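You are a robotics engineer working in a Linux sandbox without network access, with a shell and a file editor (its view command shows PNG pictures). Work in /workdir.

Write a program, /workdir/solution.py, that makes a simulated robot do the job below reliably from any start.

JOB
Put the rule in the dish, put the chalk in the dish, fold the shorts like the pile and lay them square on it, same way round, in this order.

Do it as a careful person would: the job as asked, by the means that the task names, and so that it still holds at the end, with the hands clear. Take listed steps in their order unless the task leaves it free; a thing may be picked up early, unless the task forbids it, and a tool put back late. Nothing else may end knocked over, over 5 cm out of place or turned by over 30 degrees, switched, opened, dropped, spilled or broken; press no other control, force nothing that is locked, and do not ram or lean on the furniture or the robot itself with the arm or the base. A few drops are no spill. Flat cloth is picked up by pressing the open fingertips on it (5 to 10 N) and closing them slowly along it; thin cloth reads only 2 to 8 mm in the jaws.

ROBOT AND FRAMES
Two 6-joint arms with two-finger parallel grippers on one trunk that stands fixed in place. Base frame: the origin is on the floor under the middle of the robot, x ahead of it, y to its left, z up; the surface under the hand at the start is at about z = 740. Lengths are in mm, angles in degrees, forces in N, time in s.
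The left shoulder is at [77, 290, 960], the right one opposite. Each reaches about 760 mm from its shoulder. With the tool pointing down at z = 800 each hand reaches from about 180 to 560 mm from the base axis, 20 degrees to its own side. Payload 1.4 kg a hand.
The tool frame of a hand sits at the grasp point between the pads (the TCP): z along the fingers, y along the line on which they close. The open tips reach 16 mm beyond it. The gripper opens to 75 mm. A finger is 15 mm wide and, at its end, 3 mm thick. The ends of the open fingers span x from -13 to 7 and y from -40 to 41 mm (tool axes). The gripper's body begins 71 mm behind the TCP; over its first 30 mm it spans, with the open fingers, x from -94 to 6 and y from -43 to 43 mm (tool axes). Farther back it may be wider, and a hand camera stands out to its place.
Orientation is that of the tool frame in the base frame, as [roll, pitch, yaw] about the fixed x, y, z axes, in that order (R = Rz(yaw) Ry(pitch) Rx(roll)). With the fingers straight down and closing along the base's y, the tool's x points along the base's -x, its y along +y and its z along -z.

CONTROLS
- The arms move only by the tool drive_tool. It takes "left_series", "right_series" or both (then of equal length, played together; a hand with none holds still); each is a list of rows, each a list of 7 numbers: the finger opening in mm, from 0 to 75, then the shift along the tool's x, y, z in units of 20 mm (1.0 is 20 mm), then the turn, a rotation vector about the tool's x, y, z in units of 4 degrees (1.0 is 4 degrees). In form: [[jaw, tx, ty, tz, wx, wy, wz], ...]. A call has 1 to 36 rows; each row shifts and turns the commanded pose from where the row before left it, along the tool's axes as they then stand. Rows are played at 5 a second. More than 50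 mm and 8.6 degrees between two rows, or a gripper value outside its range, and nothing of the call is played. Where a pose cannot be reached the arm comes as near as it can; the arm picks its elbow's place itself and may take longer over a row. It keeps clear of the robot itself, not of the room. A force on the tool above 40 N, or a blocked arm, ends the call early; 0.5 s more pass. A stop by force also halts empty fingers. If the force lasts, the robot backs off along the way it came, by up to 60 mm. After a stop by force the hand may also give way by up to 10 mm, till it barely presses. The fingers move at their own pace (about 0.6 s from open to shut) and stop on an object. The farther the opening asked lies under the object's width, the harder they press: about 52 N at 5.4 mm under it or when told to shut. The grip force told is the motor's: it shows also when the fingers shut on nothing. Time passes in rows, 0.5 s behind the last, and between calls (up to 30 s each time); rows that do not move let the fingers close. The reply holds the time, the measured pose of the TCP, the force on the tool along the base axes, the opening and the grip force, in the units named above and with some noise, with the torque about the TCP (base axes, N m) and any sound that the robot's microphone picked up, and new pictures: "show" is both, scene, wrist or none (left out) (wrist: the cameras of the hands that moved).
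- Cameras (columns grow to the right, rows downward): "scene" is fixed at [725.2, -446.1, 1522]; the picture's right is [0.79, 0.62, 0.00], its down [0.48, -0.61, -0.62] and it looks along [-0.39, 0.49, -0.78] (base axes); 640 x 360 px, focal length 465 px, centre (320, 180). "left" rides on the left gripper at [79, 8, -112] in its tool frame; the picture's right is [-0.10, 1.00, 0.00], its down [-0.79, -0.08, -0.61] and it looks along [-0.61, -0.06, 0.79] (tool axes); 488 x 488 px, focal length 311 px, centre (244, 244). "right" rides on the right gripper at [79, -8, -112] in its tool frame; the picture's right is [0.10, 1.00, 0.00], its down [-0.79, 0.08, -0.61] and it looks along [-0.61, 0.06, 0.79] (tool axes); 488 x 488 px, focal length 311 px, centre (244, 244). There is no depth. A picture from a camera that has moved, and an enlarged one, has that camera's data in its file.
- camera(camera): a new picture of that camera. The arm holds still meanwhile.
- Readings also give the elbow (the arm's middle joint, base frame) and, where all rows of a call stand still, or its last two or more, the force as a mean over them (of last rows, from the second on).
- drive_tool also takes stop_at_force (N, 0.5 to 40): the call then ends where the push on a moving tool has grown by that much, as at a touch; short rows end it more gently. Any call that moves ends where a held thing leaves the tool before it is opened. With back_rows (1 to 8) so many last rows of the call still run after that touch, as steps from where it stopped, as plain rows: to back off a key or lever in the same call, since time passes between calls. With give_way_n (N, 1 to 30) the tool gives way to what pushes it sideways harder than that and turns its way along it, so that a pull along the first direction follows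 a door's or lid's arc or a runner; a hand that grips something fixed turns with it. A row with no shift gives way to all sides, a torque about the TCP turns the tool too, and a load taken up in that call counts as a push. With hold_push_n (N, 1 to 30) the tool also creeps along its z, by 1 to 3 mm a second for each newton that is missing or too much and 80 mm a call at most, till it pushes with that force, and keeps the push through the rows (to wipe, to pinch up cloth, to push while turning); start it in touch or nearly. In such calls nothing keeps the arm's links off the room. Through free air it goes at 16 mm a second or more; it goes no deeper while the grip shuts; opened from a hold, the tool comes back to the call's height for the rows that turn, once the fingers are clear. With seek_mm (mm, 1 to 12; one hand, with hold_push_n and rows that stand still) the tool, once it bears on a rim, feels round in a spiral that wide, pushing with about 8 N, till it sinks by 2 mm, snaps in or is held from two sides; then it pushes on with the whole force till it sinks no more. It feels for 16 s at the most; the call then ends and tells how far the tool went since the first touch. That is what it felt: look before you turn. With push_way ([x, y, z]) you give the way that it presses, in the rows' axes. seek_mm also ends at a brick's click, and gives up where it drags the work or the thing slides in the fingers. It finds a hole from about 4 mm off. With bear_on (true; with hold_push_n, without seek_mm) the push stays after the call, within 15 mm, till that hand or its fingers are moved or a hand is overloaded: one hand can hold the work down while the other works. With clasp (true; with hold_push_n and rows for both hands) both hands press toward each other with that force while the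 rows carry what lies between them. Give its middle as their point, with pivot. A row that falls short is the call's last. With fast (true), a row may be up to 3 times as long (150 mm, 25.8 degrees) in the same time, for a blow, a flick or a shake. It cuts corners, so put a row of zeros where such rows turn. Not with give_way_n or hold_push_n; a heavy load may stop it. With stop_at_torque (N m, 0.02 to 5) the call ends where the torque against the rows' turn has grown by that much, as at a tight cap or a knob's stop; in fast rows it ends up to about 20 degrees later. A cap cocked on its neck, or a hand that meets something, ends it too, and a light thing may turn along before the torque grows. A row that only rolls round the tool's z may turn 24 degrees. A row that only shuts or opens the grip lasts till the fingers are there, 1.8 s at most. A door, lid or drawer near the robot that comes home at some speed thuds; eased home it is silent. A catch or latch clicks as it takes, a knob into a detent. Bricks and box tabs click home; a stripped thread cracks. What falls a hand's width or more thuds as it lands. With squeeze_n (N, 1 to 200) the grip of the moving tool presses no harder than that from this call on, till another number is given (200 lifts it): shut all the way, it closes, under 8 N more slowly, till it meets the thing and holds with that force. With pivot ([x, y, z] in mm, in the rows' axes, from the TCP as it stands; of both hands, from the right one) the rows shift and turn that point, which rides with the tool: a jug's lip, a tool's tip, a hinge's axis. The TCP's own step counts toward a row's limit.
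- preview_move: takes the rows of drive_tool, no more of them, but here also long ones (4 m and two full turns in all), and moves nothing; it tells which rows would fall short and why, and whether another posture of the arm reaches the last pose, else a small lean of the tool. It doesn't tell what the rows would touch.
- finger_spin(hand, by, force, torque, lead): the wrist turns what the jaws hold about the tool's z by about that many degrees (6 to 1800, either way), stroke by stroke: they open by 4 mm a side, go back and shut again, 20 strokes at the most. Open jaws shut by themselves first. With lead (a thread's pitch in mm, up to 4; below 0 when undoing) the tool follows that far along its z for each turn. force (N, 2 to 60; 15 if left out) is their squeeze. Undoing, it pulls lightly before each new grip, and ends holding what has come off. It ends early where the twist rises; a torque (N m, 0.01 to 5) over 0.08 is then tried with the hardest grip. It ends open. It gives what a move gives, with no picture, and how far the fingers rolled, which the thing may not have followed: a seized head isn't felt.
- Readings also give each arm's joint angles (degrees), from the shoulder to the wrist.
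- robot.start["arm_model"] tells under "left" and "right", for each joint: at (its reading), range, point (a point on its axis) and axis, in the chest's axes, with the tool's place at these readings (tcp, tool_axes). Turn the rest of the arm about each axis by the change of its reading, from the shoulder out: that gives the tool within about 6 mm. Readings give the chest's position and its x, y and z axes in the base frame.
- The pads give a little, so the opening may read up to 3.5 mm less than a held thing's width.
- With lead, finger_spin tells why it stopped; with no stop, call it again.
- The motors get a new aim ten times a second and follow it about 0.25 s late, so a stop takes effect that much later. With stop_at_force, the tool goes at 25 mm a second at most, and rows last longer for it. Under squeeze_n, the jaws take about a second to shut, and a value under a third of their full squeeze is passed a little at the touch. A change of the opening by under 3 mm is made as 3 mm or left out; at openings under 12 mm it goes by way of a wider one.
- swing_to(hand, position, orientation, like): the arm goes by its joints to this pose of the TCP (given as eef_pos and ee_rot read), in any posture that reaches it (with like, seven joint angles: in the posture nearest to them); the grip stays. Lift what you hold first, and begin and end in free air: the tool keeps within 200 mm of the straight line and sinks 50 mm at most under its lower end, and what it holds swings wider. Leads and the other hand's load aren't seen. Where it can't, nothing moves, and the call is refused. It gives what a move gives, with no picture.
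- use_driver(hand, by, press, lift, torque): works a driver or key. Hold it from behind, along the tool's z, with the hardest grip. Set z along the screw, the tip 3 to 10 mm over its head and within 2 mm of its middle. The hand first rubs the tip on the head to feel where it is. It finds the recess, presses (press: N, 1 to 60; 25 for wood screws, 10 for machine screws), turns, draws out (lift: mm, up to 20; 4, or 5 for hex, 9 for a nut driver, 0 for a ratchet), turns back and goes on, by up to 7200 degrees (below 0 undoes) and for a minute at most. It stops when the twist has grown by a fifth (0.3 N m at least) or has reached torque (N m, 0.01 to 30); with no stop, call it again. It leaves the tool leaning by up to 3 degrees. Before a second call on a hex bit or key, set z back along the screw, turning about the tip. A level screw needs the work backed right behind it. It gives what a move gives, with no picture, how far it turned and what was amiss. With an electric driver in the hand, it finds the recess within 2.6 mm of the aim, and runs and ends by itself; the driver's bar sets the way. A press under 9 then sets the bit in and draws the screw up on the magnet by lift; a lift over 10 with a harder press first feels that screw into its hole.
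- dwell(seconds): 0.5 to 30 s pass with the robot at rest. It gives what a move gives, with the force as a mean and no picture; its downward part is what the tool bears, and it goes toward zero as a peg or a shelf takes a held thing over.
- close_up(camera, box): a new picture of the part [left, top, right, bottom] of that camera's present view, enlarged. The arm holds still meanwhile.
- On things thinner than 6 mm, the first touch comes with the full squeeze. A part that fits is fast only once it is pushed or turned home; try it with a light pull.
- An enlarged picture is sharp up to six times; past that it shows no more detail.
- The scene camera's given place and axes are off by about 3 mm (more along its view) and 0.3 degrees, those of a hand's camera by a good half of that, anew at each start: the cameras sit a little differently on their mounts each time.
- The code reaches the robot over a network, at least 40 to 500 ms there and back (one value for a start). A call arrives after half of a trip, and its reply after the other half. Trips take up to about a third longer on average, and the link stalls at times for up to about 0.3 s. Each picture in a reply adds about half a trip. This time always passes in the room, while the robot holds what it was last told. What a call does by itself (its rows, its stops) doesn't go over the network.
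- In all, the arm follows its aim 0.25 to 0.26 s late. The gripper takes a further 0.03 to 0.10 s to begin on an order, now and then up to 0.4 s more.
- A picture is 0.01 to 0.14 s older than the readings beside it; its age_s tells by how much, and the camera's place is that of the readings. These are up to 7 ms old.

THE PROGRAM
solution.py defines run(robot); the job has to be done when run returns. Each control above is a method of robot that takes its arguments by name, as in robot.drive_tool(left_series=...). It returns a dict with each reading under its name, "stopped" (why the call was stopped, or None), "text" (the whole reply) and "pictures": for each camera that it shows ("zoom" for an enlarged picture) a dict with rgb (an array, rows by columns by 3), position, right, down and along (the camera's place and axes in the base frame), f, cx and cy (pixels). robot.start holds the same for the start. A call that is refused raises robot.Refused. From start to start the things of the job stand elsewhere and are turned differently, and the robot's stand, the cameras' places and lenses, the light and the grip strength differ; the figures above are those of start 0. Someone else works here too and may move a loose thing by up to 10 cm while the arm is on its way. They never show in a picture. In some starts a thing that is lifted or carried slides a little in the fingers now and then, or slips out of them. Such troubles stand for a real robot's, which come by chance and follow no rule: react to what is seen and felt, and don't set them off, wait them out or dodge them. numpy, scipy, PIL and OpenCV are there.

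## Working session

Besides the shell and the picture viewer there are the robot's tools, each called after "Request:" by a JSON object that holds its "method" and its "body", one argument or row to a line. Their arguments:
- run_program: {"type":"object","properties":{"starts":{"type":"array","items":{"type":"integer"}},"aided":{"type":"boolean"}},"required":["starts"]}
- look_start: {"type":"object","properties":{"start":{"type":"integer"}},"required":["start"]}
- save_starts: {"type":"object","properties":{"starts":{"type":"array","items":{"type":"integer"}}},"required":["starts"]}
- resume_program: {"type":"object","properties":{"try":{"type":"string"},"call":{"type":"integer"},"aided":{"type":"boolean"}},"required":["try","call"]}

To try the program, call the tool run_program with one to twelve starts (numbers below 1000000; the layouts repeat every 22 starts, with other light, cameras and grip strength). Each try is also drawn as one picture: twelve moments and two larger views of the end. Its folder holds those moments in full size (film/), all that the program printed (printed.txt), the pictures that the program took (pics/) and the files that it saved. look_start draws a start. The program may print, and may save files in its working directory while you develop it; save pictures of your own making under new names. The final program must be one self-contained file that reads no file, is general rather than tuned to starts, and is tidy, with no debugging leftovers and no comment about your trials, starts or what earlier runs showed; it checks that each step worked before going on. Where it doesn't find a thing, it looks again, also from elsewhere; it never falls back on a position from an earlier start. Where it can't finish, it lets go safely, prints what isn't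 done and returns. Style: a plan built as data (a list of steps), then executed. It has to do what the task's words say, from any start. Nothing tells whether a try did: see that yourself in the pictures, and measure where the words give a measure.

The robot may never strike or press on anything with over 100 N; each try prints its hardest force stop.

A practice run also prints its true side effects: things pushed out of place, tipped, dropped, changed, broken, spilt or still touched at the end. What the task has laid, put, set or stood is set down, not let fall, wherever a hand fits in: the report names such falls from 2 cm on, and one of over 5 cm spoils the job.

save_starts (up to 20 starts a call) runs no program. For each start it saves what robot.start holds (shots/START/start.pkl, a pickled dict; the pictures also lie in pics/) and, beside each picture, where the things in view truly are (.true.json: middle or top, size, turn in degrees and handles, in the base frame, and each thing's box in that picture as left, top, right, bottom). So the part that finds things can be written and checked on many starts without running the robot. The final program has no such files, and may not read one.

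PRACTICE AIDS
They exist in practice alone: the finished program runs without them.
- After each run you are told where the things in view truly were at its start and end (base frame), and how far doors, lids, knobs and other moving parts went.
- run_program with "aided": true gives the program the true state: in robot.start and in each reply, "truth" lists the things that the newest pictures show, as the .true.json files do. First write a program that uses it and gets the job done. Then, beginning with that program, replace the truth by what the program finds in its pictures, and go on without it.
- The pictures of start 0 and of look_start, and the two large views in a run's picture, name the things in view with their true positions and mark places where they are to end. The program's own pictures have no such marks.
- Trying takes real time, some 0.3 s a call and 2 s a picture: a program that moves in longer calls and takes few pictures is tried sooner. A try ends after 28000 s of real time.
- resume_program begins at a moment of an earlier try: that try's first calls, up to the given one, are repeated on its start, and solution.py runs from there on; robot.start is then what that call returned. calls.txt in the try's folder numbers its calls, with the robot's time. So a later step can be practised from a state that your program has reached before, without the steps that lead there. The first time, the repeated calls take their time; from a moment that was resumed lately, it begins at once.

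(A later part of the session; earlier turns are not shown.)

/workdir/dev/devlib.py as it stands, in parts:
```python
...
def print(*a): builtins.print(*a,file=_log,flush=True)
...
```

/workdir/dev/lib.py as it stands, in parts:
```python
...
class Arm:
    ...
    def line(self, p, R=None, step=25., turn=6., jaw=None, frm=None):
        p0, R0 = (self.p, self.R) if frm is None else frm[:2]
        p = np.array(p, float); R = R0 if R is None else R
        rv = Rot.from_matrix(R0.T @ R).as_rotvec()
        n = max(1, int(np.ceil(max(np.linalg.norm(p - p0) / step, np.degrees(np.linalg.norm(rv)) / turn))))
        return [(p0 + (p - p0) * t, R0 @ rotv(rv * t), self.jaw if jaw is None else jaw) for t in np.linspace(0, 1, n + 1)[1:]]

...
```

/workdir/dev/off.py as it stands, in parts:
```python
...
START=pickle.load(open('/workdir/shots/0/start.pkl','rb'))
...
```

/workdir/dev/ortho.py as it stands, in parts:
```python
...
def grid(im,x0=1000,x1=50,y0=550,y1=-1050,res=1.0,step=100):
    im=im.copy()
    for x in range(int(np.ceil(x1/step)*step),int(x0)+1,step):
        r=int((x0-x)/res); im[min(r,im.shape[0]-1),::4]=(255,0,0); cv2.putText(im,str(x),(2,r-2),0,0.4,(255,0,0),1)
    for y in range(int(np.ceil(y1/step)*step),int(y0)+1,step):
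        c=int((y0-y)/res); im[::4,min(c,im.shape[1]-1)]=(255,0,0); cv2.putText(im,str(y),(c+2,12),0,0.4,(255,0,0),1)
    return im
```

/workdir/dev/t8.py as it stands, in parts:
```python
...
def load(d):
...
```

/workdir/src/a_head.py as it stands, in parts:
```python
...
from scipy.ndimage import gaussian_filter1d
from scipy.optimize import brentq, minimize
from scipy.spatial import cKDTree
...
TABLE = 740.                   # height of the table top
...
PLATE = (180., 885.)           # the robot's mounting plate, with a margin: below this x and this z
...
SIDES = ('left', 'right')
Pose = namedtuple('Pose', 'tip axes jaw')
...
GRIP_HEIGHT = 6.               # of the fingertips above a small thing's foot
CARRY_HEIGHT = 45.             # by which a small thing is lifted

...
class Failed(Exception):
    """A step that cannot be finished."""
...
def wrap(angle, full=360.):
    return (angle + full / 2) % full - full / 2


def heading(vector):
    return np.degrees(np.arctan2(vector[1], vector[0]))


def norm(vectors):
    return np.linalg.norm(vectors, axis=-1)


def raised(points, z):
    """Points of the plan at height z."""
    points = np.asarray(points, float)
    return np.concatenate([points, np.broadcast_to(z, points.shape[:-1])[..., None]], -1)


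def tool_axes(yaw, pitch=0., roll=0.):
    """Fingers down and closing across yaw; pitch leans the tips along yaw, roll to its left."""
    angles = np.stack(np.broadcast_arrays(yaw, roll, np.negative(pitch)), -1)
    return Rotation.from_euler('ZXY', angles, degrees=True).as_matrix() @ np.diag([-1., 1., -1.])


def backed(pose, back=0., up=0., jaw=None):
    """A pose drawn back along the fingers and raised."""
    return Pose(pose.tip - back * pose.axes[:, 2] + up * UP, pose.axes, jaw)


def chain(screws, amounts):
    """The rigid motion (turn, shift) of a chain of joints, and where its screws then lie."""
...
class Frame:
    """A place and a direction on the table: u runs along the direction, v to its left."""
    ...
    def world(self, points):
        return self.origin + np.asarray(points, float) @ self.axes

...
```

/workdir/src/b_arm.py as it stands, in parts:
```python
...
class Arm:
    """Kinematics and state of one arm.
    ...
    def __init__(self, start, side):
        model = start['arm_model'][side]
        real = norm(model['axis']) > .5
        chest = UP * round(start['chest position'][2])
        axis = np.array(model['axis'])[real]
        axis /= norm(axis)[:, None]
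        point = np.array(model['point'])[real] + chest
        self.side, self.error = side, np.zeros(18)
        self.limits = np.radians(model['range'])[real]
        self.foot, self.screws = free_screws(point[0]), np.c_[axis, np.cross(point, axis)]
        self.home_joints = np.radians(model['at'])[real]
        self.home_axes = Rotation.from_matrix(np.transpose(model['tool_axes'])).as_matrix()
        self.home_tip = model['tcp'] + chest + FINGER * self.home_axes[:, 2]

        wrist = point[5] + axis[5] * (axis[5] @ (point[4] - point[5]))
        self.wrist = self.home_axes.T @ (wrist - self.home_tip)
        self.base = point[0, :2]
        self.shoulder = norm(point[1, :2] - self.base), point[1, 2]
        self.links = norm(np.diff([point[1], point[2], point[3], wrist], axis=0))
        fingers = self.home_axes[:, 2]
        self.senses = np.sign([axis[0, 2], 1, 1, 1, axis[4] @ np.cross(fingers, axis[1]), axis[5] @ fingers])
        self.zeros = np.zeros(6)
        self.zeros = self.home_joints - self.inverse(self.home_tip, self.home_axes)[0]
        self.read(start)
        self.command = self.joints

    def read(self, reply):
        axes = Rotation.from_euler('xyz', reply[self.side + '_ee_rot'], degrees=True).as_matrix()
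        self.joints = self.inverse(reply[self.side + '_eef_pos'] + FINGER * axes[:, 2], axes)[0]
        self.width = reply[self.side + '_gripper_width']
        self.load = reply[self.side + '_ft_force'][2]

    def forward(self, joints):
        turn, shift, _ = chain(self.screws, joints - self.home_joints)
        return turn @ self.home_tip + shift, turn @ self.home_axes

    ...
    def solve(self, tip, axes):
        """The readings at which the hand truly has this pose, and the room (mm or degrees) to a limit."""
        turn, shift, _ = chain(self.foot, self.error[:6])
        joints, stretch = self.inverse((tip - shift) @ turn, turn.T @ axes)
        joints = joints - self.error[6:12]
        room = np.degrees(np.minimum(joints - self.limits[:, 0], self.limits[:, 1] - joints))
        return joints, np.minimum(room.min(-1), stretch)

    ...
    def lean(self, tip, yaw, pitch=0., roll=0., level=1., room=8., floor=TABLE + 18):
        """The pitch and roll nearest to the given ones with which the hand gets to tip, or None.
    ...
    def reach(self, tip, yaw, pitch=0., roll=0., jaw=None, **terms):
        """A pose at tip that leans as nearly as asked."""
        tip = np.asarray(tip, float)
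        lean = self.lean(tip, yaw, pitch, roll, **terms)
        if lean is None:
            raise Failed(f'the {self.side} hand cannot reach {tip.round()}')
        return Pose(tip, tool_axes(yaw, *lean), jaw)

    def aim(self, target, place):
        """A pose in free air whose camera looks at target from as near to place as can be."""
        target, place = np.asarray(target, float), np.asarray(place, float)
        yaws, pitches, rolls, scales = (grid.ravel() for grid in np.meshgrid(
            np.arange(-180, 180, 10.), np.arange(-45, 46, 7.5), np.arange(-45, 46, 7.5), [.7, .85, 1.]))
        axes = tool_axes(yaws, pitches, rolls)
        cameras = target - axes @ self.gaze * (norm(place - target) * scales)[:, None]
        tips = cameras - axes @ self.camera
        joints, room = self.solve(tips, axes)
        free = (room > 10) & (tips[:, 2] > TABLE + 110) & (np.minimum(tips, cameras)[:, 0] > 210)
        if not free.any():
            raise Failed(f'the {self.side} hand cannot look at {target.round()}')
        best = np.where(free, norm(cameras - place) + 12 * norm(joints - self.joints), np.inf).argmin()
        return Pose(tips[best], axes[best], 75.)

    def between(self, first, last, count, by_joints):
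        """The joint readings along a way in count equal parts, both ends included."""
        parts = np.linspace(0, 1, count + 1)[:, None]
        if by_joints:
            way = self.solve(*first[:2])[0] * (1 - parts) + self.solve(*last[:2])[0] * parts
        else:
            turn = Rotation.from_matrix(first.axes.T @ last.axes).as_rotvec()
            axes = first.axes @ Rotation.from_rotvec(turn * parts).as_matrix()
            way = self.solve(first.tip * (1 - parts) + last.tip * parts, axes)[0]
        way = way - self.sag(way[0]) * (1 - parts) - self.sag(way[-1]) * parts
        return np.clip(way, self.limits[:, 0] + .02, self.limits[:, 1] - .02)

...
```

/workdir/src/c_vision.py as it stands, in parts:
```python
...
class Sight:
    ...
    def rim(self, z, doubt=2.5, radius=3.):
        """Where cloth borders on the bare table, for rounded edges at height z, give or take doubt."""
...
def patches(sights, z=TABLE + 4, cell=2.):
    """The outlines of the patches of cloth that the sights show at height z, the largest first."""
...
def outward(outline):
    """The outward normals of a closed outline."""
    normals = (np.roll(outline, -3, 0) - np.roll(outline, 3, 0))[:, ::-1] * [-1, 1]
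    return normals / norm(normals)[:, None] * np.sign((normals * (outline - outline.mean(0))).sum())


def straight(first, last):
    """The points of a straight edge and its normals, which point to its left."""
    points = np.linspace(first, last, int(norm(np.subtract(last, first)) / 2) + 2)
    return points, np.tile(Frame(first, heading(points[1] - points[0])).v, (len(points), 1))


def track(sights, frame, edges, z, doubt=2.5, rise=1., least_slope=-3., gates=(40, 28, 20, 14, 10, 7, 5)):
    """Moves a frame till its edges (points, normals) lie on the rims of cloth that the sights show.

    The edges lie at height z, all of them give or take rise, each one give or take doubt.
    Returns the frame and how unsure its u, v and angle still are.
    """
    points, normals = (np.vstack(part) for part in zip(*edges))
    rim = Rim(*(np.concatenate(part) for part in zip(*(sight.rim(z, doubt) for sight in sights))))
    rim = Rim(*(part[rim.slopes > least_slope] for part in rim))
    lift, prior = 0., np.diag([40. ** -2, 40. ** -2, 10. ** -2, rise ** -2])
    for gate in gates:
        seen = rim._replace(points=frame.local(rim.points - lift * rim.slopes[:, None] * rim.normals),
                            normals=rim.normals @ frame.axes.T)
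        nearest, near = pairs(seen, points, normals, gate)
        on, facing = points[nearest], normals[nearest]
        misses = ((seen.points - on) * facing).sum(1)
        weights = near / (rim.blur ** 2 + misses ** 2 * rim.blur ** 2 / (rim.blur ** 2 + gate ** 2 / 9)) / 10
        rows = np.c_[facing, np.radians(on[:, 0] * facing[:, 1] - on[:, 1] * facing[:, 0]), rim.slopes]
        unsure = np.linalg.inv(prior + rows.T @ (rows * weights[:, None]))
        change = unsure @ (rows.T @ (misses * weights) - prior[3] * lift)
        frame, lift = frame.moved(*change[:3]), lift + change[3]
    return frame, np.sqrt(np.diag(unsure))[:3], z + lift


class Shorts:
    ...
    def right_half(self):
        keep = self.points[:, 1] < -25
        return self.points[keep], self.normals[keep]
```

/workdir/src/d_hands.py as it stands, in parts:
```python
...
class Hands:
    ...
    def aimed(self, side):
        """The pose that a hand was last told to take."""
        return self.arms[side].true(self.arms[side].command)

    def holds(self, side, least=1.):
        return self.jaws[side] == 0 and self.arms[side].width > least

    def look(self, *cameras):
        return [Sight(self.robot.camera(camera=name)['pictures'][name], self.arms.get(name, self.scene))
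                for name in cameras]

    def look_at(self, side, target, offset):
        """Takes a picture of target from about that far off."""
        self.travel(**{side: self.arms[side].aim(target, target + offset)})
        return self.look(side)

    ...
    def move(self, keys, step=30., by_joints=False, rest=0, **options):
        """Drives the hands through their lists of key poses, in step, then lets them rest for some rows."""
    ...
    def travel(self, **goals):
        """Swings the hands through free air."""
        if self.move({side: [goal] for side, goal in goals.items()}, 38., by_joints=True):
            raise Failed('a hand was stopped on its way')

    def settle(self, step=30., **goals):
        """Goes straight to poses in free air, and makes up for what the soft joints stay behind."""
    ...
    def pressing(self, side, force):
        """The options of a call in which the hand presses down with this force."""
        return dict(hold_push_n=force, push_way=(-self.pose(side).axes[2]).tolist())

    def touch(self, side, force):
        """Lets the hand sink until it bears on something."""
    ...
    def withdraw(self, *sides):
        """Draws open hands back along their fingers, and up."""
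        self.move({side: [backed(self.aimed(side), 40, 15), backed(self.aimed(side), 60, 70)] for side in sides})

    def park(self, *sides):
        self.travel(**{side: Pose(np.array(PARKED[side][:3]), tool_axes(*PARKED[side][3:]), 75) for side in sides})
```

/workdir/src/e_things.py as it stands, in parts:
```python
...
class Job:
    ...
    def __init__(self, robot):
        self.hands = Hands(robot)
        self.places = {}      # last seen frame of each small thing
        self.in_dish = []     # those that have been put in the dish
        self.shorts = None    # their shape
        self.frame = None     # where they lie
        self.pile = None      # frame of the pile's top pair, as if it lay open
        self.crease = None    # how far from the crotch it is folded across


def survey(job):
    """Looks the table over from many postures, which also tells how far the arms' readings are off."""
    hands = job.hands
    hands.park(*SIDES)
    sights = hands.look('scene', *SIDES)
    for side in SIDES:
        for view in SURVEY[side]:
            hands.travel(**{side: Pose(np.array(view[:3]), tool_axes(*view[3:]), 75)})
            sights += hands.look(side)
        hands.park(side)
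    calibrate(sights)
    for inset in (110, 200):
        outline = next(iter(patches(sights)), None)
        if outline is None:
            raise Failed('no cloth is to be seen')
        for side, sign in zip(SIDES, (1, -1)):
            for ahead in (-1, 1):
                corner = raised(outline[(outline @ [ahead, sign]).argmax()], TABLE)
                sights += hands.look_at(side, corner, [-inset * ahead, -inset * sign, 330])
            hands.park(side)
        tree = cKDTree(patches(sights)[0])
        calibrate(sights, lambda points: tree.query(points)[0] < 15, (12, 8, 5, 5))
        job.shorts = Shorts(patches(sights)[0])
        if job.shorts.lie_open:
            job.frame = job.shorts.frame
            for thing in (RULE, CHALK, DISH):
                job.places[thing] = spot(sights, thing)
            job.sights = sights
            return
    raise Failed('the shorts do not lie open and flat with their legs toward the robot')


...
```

```bash
cd /workdir; python3 - <<'EOF'
p='src/a_head.py'; s=open(p).read()
s=s.replace("from scipy.optimize import brentq, minimize","from scipy.optimize import least_squares, minimize")
s=s.replace('''CARRY_HEIGHT = 45. ''','''PINCH_REACH = 668.             # how far from its foot an arm can still pinch cloth off the table
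FOLDING_PLACE = (450., -35.)   # with the crotch here, both hands reach both sides of the fold
CARRY_HEIGHT = 45. ''')
open(p,'w').write(s)

p='src/b_arm.py'; s=open(p).read()
a=s.index("    def aim(self"); b=s.index("    def between(")
s=s[:a]+'''    def aim(self, target, place, other):
        """A pose in free air, clear of the other arm, whose camera looks at target from near place."""
        yaws, pitches, rolls, scales = (grid.ravel() for grid in np.meshgrid(
            np.arange(-180, 180, 10.), np.arange(-45, 46, 7.5), np.arange(-45, 46, 7.5), [.8, 1., 1.25, 1.6]))
        axes = tool_axes(yaws, pitches, rolls)
        cameras = target - axes @ self.gaze * (norm(place - target) * scales)[:, None]
        tips = cameras - axes @ self.camera
        joints, room = self.solve(tips, axes)
        parts = np.stack([tips, cameras, tips + axes @ self.wrist])
        free = ((room > 12) & (parts[..., 2] > TABLE + 120).all(0) & (parts[..., 0] > PLATE[0] + 30).all(0)
                & (cKDTree(other.skeleton()).query(parts)[0] > 160).all(0))
        if not free.any():
            raise Failed(f'the {self.side} hand cannot look at {target.round()}')
        best = np.where(free, norm(cameras - place) + 12 * norm(joints - self.joints), np.inf).argmin()
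        return Pose(tips[best], axes[best], 75.)

    def skeleton(self):
        """Points along the arm as it now stands, from the elbow to the fingertips and the camera."""
        knots = [turn @ point + shift for count, point in enumerate(self.knots, 2)
                 for turn, shift, _ in [chain(self.screws[:count], self.joints - self.home_joints)]]
        tip, axes = self.forward(self.joints)
        knots += [tip + axes @ self.wrist, tip, tip + axes @ self.camera]
        return np.linspace(knots[:-1], knots[1:], 5).reshape(-1, 3)

'''+s[b:]
s=s.replace("        self.base = point[0, :2]\n","        self.base, self.knots = point[0, :2], point[2:4]\n")
open(p,'w').write(s)

p='src/d_hands.py'; s=open(p).read()
s=s.replace('''        self.travel(**{side: self.arms[side].aim(target, target + offset)})
''','''        other = self.arms[SIDES[side == 'left']]
        self.travel(**{side: self.arms[side].aim(target, target + offset, other)})
''')
open(p,'w').write(s)

p='src/e_things.py'; s=open(p).read()
s=s.replace('''        self.pile = None      # frame of the pile's top pair, as if it lay open
        self.crease = None    # how far from the crotch it is folded across
''','''        self.pile = None
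''')
a=s.index("    for inset in (110, 200):"); b=s.index("        tree = cKDTree(patches")
s=s[:a]+'''    for inset in (110, 200):
        outline = next(iter(patches(sights)), None)
        if outline is None:
            raise Failed('no cloth is to be seen')
        sights += look_at_corners(hands, outline, inset)
'''+s[b:]
s=s.replace('''def survey(job):''','''def look_at_corners(hands, outline, inset=110):
    sights = []
    for side, sign in zip(SIDES, (1, -1)):
        for ahead in (-1, 1):
            corner = raised(outline[(outline @ [ahead, sign]).argmax()], TABLE)
            sights += hands.look_at(side, corner, [-inset * ahead, -inset * sign, 330])
        hands.park(side)
    return sights


def survey(job):''')
s=s.replace("            job.sights = sights\n","")
open(p,'w').write(s)
EOF
cat > src/f_cloth.py <<'EOF'
# ---------------------------------------------------------------- folding

def pinch(hands, side, force, squeeze, shift=(0, 0, 0)):
    """Presses the open fingertips on cloth and closes them along it, while the hand moves by shift."""
    hands.touch(side, force)
    start, opening = hands.aimed(side), hands.jaws[side]
    jaws = [*np.arange(opening - 7, 13, -7), 0.] if any(shift) else [0.]
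    keys = [Pose(start.tip + np.multiply(shift, 1 - jaw / opening), start.axes, jaw) for jaw in jaws]
    if hands.move({side: keys}, rest=4, squeeze_n=squeeze, **hands.pressing(side, force)):
        hands.grip(side, 0, **hands.pressing(side, force))
    return hands.holds(side)


def carry(hands, keys, step):
    """Moves hands that hold cloth, and makes sure that they still do."""
    if hands.move(keys, step) or not all(hands.holds(side, .3) for side in keys):
        raise Failed('the cloth has slipped out of the fingers')


def locate_shorts(job):
    """Brings the place of the open shorts up to date."""
    shorts = job.shorts
    sights = look_at_corners(job.hands, job.frame.world(shorts.points))
    job.frame = track(sights, job.frame, [(shorts.points, shorts.normals)], TABLE + 4, first_gate=110)[0]


def waist_grip(job):
    """Where along the left side seam the right hand is to take the shorts, and by how much it falls short."""
    along = job.shorts.waist - np.arange(72, 121, 4.)
    places = job.frame.world(np.c_[along, job.shorts.side(along) - 6])
    excess = norm(places - job.hands.arms['right'].base) - PINCH_REACH
    best = np.maximum(excess, 0).argmin()
    return along[best], excess[best]


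def draw_near(job):
    """Slides the open shorts toward the robot, if the right hand cannot reach their far side."""
    hands, arm = job.hands, job.hands.arms['right']
    for _ in range(4):
        locate_shorts(job)
        excess = waist_grip(job)[1]
        if excess <= 0:
            return
        start, end = (raised(job.frame.world([25 - way, 0]), TABLE + 6) for way in (0, 1.3 * excess + 8))
        pose = arm.reach(start, job.frame.angle, 10, jaw=75, level=20.)
        hands.travel(right=backed(pose, 30, 70))
        hands.settle(right=backed(pose, 0, 12))
        hands.touch('right', 8)
        pose = hands.aimed('right')
        hands.move(dict(right=[pose._replace(tip=pose.tip + end - start)]), 6., **hands.pressing('right', 8))
        hands.withdraw('right')
        hands.park('right')
    raise Failed('the shorts cannot be brought within reach')


def take_edge(job, side, along, pitch):
    """Pinches up the left side seam. Tells how much cloth there is between the grip and the middle line."""
    hands, shorts, opening = job.hands, job.shorts, 40.
    for depth in EDGE_DEPTHS[side]:
        def above(height):
            tip = raised(job.frame.world([along, shorts.side(along) - depth + opening / 2]), TABLE + height)
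            return hands.arms[side].reach(tip, job.frame.angle, pitch, 4, opening, level=30., floor=TABLE + 28)

        hands.travel(**{side: backed(above(16), 30, 70, 75)})
        job.frame = track(hands.look(side), job.frame, [(shorts.points, shorts.normals)], TABLE + 4, first_gate=20,
                          trust=(6., 6., .5))[0]
        hands.settle(**{side: above(16)})
        if pinch(hands, side, 7, 40, raised(-job.frame.v * opening / 2, 0)):
            hands.move({side: [backed(hands.aimed(side), 0, 25)]}, rest=2)
            if hands.holds(side, 1.5):
                return shorts.side(along) - depth
        hands.grip(side, opening)
        hands.withdraw(side)
    raise Failed(f'the {side} hand gets no hold of the shorts')


def fold_lengthwise(job):
    """Lays the left half over the right half, by its side seam."""
    hands, shorts = job.hands, job.shorts
    along = dict(left=shorts.hem + 55, right=waist_grip(job)[0])
    pitch = dict(left=-5, right=30)
    span = {side: take_edge(job, side, along[side], pitch[side]) for side in SIDES}

    def grips(stations):
        """Key poses for stations of: frame, the grips' v and height, the hands' rolls."""
        return {side: [hands.arms[side].reach(raised(frame.world([along[side], place(span[side])[0]]),
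                                                     TABLE + place(span[side])[1]),
                                              frame.angle, pitch[side], rolls[index])
                       for frame, place, rolls in stations] for index, side in enumerate(SIDES)}

    def lifted(out, up, slope):
        """Both grips in one plane of that slope, the left one at these parts of its span."""
        way = np.array([np.cos(np.radians(slope)), np.sin(np.radians(slope))])
        return lambda own: span['left'] * np.array([out, up]) - (span['left'] - own) * way

    def over(part):
        """That part of the way from above the middle line down to the right side seam."""
        bulge = 1 + .32 * part * (1 - part)
        return lambda own: (own - SPINE_LOSS) * bulge * np.array([-part, 1 - part]) + [0, 16]

    # Lifting the seam slides the shorts to the left, where the left hand can follow them down again.
    goal = Frame(FOLDING_PLACE, job.frame.angle)
    midway = Frame((job.frame.origin + goal.origin) / 2, goal.angle)
    carry(hands, grips([(job.frame, lifted(1, .36, 20), (-10, 0)), (midway, lifted(.85, .71, 45), (-35, 0)),
                        (goal, lifted(.63, .95, 62), (-50, 10))]), 30.)
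    job.frame = goal
    for parts, rolls in (((0, .25, .5), (-65, 30)), ((.75,), (-60, 40))):
        carry(hands, grips([(job.frame, over(part), rolls) for part in parts]), 25.)
        job.frame = track(hands.look(*SIDES, 'scene'), job.frame, [shorts.right_half()], TABLE + 4)[0]
    carry(hands, grips([(job.frame, over(1), (-50, 40))]), 15.)
    hands.move({side: [backed(hands.aimed(side), 0, 6, 24)] for side in SIDES}, rest=3)
    hands.withdraw(*SIDES)
    hands.park(*SIDES)


def fold_across(job):
    """Lifts the halved shorts by the crease till the legs hang, and lays them back on their legs."""
    hands, shorts, frame = job.hands, job.shorts, job.frame
    crease = shorts.waist - job.pile.length
    legs = crease - shorts.hem
    across = dict(left=-42., right=35 - shorts.side(crease))
    pitch = dict(left=32, right=12)

    def grips(stations, jaw=None):
        return {side: [hands.arms[side].reach(raised(frame.world([crease + ahead, across[side]]), TABLE + height),
                                              frame.angle - 87, pitch[side], roll, jaw, level=1 + 20 * (roll == 0))
                       for ahead, height, roll in stations] for side in SIDES}

    hands.travel(**{side: poses[0] for side, poses in grips([(0, 90, 0)], 75).items()})
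    hands.settle(**{side: poses[0] for side, poses in grips([(0, 22, 0)]).items()})
    for side in SIDES:
        if not pinch(hands, side, 12, 20):
            raise Failed(f'the {side} hand gets no hold of the crease')
    carry(hands, grips([(.14 * legs, .3 * legs, 10), (.54 * legs, .7 * legs, 40), (.92 * legs, 1.06 * legs, 65)]), 20.)
    carry(hands, grips([(.92 * legs, .93 * legs, 65), (.7 * legs, .75 * legs, 65), (.44 * legs, .5 * legs, 60),
                        (18, 28, 55)]), 15.)
    hands.move(dict(left=[backed(hands.aimed('left'), 0, 5, 40)]), rest=3)
    hands.withdraw('left')
    job.frame = frame.moved(u=shorts.waist - 15)


EOF
cat > src/g_pile.py <<'EOF'
# ---------------------------------------------------------------- the pile
# Folded shorts have their frame where spine and waistband meet; u and v point away from them.

Pile = namedtuple('Pile', 'frame length top outline')


def straight_edges(shorts):
    """The spine and the waistband's edge of folded shorts."""
    return [straight([-230, 0], [-12, 0]), straight([0, -12], [0, 12 - shorts.side(shorts.waist - 15)])]


def measure_pile(job):
    """Finds the pile: where its top pair lies, which way round, and how long it is folded."""
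    hands, height, sights = job.hands, TABLE + 24, []

    def outline():
        return next((patch for patch in patches(sights, height)
                     if job.frame.local(patch.mean(0))[1] < -job.shorts.width - 50), None)

    for target in ((430, -750), (430, -600), (620, -700), (280, -820)):
        sights += hands.look_at('right', raised(target, height), [-130, 30, 380])
        if outline() is not None:
            break
    else:
        raise Failed('the pile is not to be seen')
    for offset in ([-150, 0, 380], [-20, 80, 380]):
        sights += hands.look_at('right', raised(outline().mean(0), height), offset)
    middle, _, angle = cv2.minAreaRect(outline().astype(np.float32))
    # The folded pair leaves one corner of its rectangle empty: beside the waistband, away from the spine.
    frame = min((Frame(middle, wrap(angle + turn)) for turn in range(0, 360, 90)),
                key=lambda frame: (frame.local(outline()) @ [1, -1]).max())
    if abs(wrap(frame.angle - job.frame.angle)) > 45:
        raise Failed('the pile is turned too far for the shorts to be laid on it the same way round')
    frame = frame.moved(*frame.local(outline()).max(0))
    for edge, offset in (([-130, -30], [-30, -100]), ([-30, -90], [-140, 0]), ([-40, -40], [-100, -90])):
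        sights += hands.look_at('right', raised(frame.world(edge), height), raised(offset @ frame.axes, 330))
    frame, _, height = track(sights, frame, straight_edges(job.shorts), height, rise=6., least_slope=.05)
    local = frame.local(outline())
    job.pile = Pile(frame, -np.median(local[outward(local)[:, 0] < -.9, 0]), height + 8, outline())


def watch_folded(job, first_gate):
    """Brings the frame of the folded shorts up to date, with the left hand's eye."""
    frame = job.frame
    sights = job.hands.look_at('left', raised(frame.world([-70, -30]), TABLE), [-30, 60, 330])
    job.frame = track(sights + job.hands.look('scene'), frame, straight_edges(job.shorts), TABLE + 8, doubt=4.,
                      rise=3., first_gate=first_gate)[0]


def plan_tow(start, angle, grip, weight, goal, base):
    """The way of a grip that tows folded shorts like a trailer into the goal frame: its points and their turn.

    grip and weight are the places of the grip and of the middle of the shorts' weight, in their frame.
    """
    corners = np.array([[0, 0], [-280, 0], [-280, -290], [0, -200]])

    def tow(choice):
        length, sways = choice[0] / 30, np.interp(np.linspace(0, 4, 30), range(5), choice[1:])
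        angles = angle + np.degrees(np.cumsum(length * np.sin(np.radians(sways))) / (1.25 * norm(grip - weight)))
        pulls = np.radians(angles + heading(grip - weight) + sways)
        return start + length * np.cumsum(np.c_[np.cos(pulls), np.sin(pulls)], axis=0), angles

    def faults(choice):
        points, angles = tow(choice)
        misses = Frame(points[-1], angles[-1]).world(corners - grip) - goal.world(corners)
        return np.r_[misses.ravel(), choice[1:] / 14, np.diff(choice[1:]) / 20,
                     np.maximum(norm(points - base) - TOW_REACH, 0) / 2]

    first = np.r_[norm(goal.world(grip) - start) + 1, np.zeros(5)]
    return tow(least_squares(faults, first, bounds=([0] + [-55] * 5, [2000] + [55] * 5), x_scale=10.).x)


def lay_on_pile(job):
    """Tows the folded shorts by the outer end of their crease up onto the pile."""
    hands, arm, shorts, pile = job.hands, job.hands.arms['right'], job.shorts, job.pile
    along = np.linspace(shorts.hem, shorts.waist, 50)
    widths = shorts.side(along)
    weight = np.average(np.c_[np.abs(along - shorts.waist + pile.length) - pile.length, -widths / 2], 0, widths)
    watch_folded(job, 40)
    grip = job.frame.local(hands.pose('right').tip)
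    for left_over in (380, 230, 120, 0):
        start = hands.pose('right').tip[:2]
        points, angles = plan_tow(start, job.frame.angle, grip, weight, pile.frame, arm.base)
        to_go = np.arange(len(points))[::-1] * norm(points[1] - points[0])
        count = (to_go >= left_over).sum()
        if count < 3:
            continue
        heights = np.interp(-pile.frame.local(points)[:, 1], [-150, -30, 150, 260],
                            [TABLE + 28, pile.top + 30, pile.top + 30, pile.top + 24])
        carry(hands, dict(right=[arm.reach(raised(point, height), angle - 88, 12, 55, floor=height + 10, room=5)
                                 for point, angle, height in list(zip(points, angles, heights))[count - 1::-2][::-1]]),
              22.)
        job.frame = Frame(hands.pose('right').tip[:2], angles[count - 1]).moved(*-grip)
        if left_over:
            watch_folded(job, 28)
    hands.move(dict(right=[backed(hands.aimed('right'), 0, 5, 40)]), rest=3)
    hands.withdraw('right')
    hands.park(*SIDES)


EOF
python3 - <<'EOF'
p='/workdir/src/a_head.py'; s=open(p).read()
s=s.replace('''FOLDING_PLACE =''','''TOW_REACH = 705.               # and how far it can hold cloth with the hand leaning out
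EDGE_DEPTHS = dict(left=(26, 26, 34, 46, 46), right=(26, 26, 34, 46, 46))
SPINE_LOSS = 8.                # cloth that a fold takes up
FOLDING_PLACE =''')
open(p,'w').write(s)
p='/workdir/src/c_vision.py'; s=open(p).read()
s=s.replace("least_slope=-3., gates=(40, 28, 20, 14, 10, 7, 5)):","least_slope=-3., first_gate=40., trust=(40., 40., 10.)):")
s=s.replace('''    Returns the frame and how unsure its u, v and angle still are.
''','''    trust is how far the frame's u, v and angle may be off beforehand.
    Returns the frame, how unsure these three still are, and the edges' height.
''')
s=s.replace('''    lift, prior = 0., np.diag([40. ** -2, 40. ** -2, 10. ** -2, rise ** -2])
    for gate in gates:
        seen = rim._replace(points=frame.local(rim.points - lift * rim.slopes[:, None] * rim.normals),''','''    moved, prior = np.zeros(4), np.diag(np.r_[trust, rise] ** -2.)
    for gate in np.geomspace(first_gate, 5, 9):
        seen = rim._replace(points=frame.local(rim.points - moved[3] * rim.slopes[:, None] * rim.normals),''')
s=s.replace('''        change = unsure @ (rows.T @ (misses * weights) - prior[3] * lift)
        frame, lift = frame.moved(*change[:3]), lift + change[3]
    return frame, np.sqrt(np.diag(unsure))[:3], z + lift''','''        change = unsure @ (rows.T @ (misses * weights) - prior @ moved)
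        frame, moved = frame.moved(*change[:3]), moved + change
    return frame, np.sqrt(np.diag(unsure))[:3], z + moved[3]''')
open(p,'w').write(s)
EOF
cat > dev/t17.py <<'EOF'
exec(open('/workdir/dev/off.py').read())
P=pickle.load(open('dev/layouts.pkl','rb')); arm=Arm(START,'right'); L=Arm(START,'left')
grip=np.array([-240.,-245]); weight=np.array([-160.,-140])
for s in sorted(P):
    x,y,a=P[s]['pile1']; goal=Frame((x,y),a+90).moved(135,153); F=Frame((450,-35),-5).moved(273); t=time.time()
    pts,ang=plan_tow(F.world(grip),-5,grip,weight,goal,arm.base); E=Frame(pts[-1],ang[-1]).moved(*-grip)
    leans=[arm.lean(raised(p,800),a_-88,12,55,floor=810,room=5) for p,a_ in zip(pts[::3],ang[::3])]
    sway=[heading(d)-a_-heading(grip-weight) for d,a_ in zip(np.diff(pts,axis=0),ang[1:])]
    print(s,'err',goal.local(E.origin),round(E.angle-goal.angle,1),'maxang',ang.max().round(),'maxr',norm(pts-arm.base).max().round(),'sway',wrap(np.array(sway[::7])).round(),'lean',None if None in leans else (max(l[0] for l in leans),min(l[1] for l in leans)),round(time.time()-t,2))
EOF
python3 dev/t17.py
```

```text
0 err [-0.  0.] 0.0 maxang 31.0 maxr 624.0 sway [ 25.  20.   2. -17. -22.] lean (np.float64(22.0), np.float64(53.0)) 0.19
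1 err [-0.  0.] 0.0 maxang 41.0 maxr 619.0 sway [ 34.  27.  -1. -30. -35.] lean (np.float64(22.0), np.float64(53.0)) 0.18
2 err [-0.  0.] 0.0 maxang 40.0 maxr 643.0 sway [ 33.  27.   2. -23. -29.] lean (np.float64(26.0), np.float64(53.0)) 0.15
3 err [-0.  0.] 0.0 maxang 34.0 maxr 666.0 sway [ 26.  21.   2. -18. -23.] lean (np.float64(32.0), np.float64(51.0)) 0.1
4 err [-0.  0.] 0.0 maxang 40.0 maxr 634.0 sway [ 31.  24.  -2. -27. -32.] lean (np.float64(26.0), np.float64(53.0)) 0.1
5 err [-0.   0.1] -0.0 maxang 45.0 maxr 707.0 sway [ 33.  27.   2. -23. -27.] lean None 0.11
6 err [-0.  0.] 0.0 maxang 40.0 maxr 602.0 sway [ 34.  27.  -2. -30. -36.] lean (np.float64(18.0), np.float64(55.0)) 0.13
7 err [-0.  0.] 0.0 maxang 42.0 maxr 688.0 sway [ 30.  25.   1. -23. -29.] lean (np.float64(38.0), np.float64(47.0)) 0.12
8 err [-0.  0.] 0.0 maxang 40.0 maxr 622.0 sway [ 33.  26.   0. -26. -32.] lean (np.float64(22.0), np.float64(53.0)) 0.1
9 err [-0.  0.] 0.0 maxang 44.0 maxr 646.0 sway [ 36.  29.   2. -26. -32.] lean (np.float64(28.0), np.float64(53.0)) 0.1
10 err [-0.  0.] 0.0 maxang 48.0 maxr 695.0 sway [ 36.  30.   3. -25. -32.] lean (np.float64(42.0), np.float64(37.0)) 0.1
11 err [-0.  0.] 0.0 maxang 30.0 maxr 663.0 sway [ 23.  19.   2. -14. -19.] lean (np.float64(32.0), np.float64(51.0)) 0.1
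12 err [-0.  0.] 0.0 maxang 45.0 maxr 669.0 sway [ 34.  25.  -6. -35. -38.] lean (np.float64(36.0), np.float64(49.0)) 0.12
13 err [-0.  0.] 0.0 maxang 42.0 maxr 619.0 sway [ 36.  29.  -0. -30. -35.] lean (np.float64(22.0), np.float64(53.0)) 0.18
14 err [-0.  0.] 0.0 maxang 43.0 maxr 676.0 sway [ 32.  25.  -2. -28. -33.] lean (np.float64(38.0), np.float64(47.0)) 0.17
15 err [-0.  0.] 0.0 maxang 38.0 maxr 647.0 sway [ 29.  23.   0. -23. -28.] lean (np.float64(28.0), np.float64(53.0)) 0.17
16 err [-0.  0.] 0.0 maxang 43.0 maxr 642.0 sway [ 34.  27.  -2. -31. -36.] lean (np.float64(28.0), np.float64(53.0)) 0.17
17 err [-0.  0.] 0.0 maxang 29.0 maxr 618.0 sway [ 24.  18.  -1. -20. -24.] lean (np.float64(22.0), np.float64(43.0)) 0.11
18 err [-0.1  0. ] 0.0 maxang 42.0 maxr 563.0 sway [ 45.  35.  -3. -42. -48.] lean (np.float64(12.0), np.float64(55.0)) 0.1
19 err [-0.  0.] 0.0 maxang 33.0 maxr 641.0 sway [ 25.  20.   1. -19. -24.] lean (np.float64(26.0), np.float64(53.0)) 0.1
20 err [-0.  0.] 0.0 maxang 35.0 maxr 642.0 sway [ 27.  22.   1. -20. -25.] lean (np.float64(26.0), np.float64(53.0)) 0.13
21 err [-0.  0.] 0.0 maxang 40.0 maxr 662.0 sway [ 31.  25.   2. -22. -28.] lean (np.float64(30.0), np.float64(51.0)) 0.17
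```

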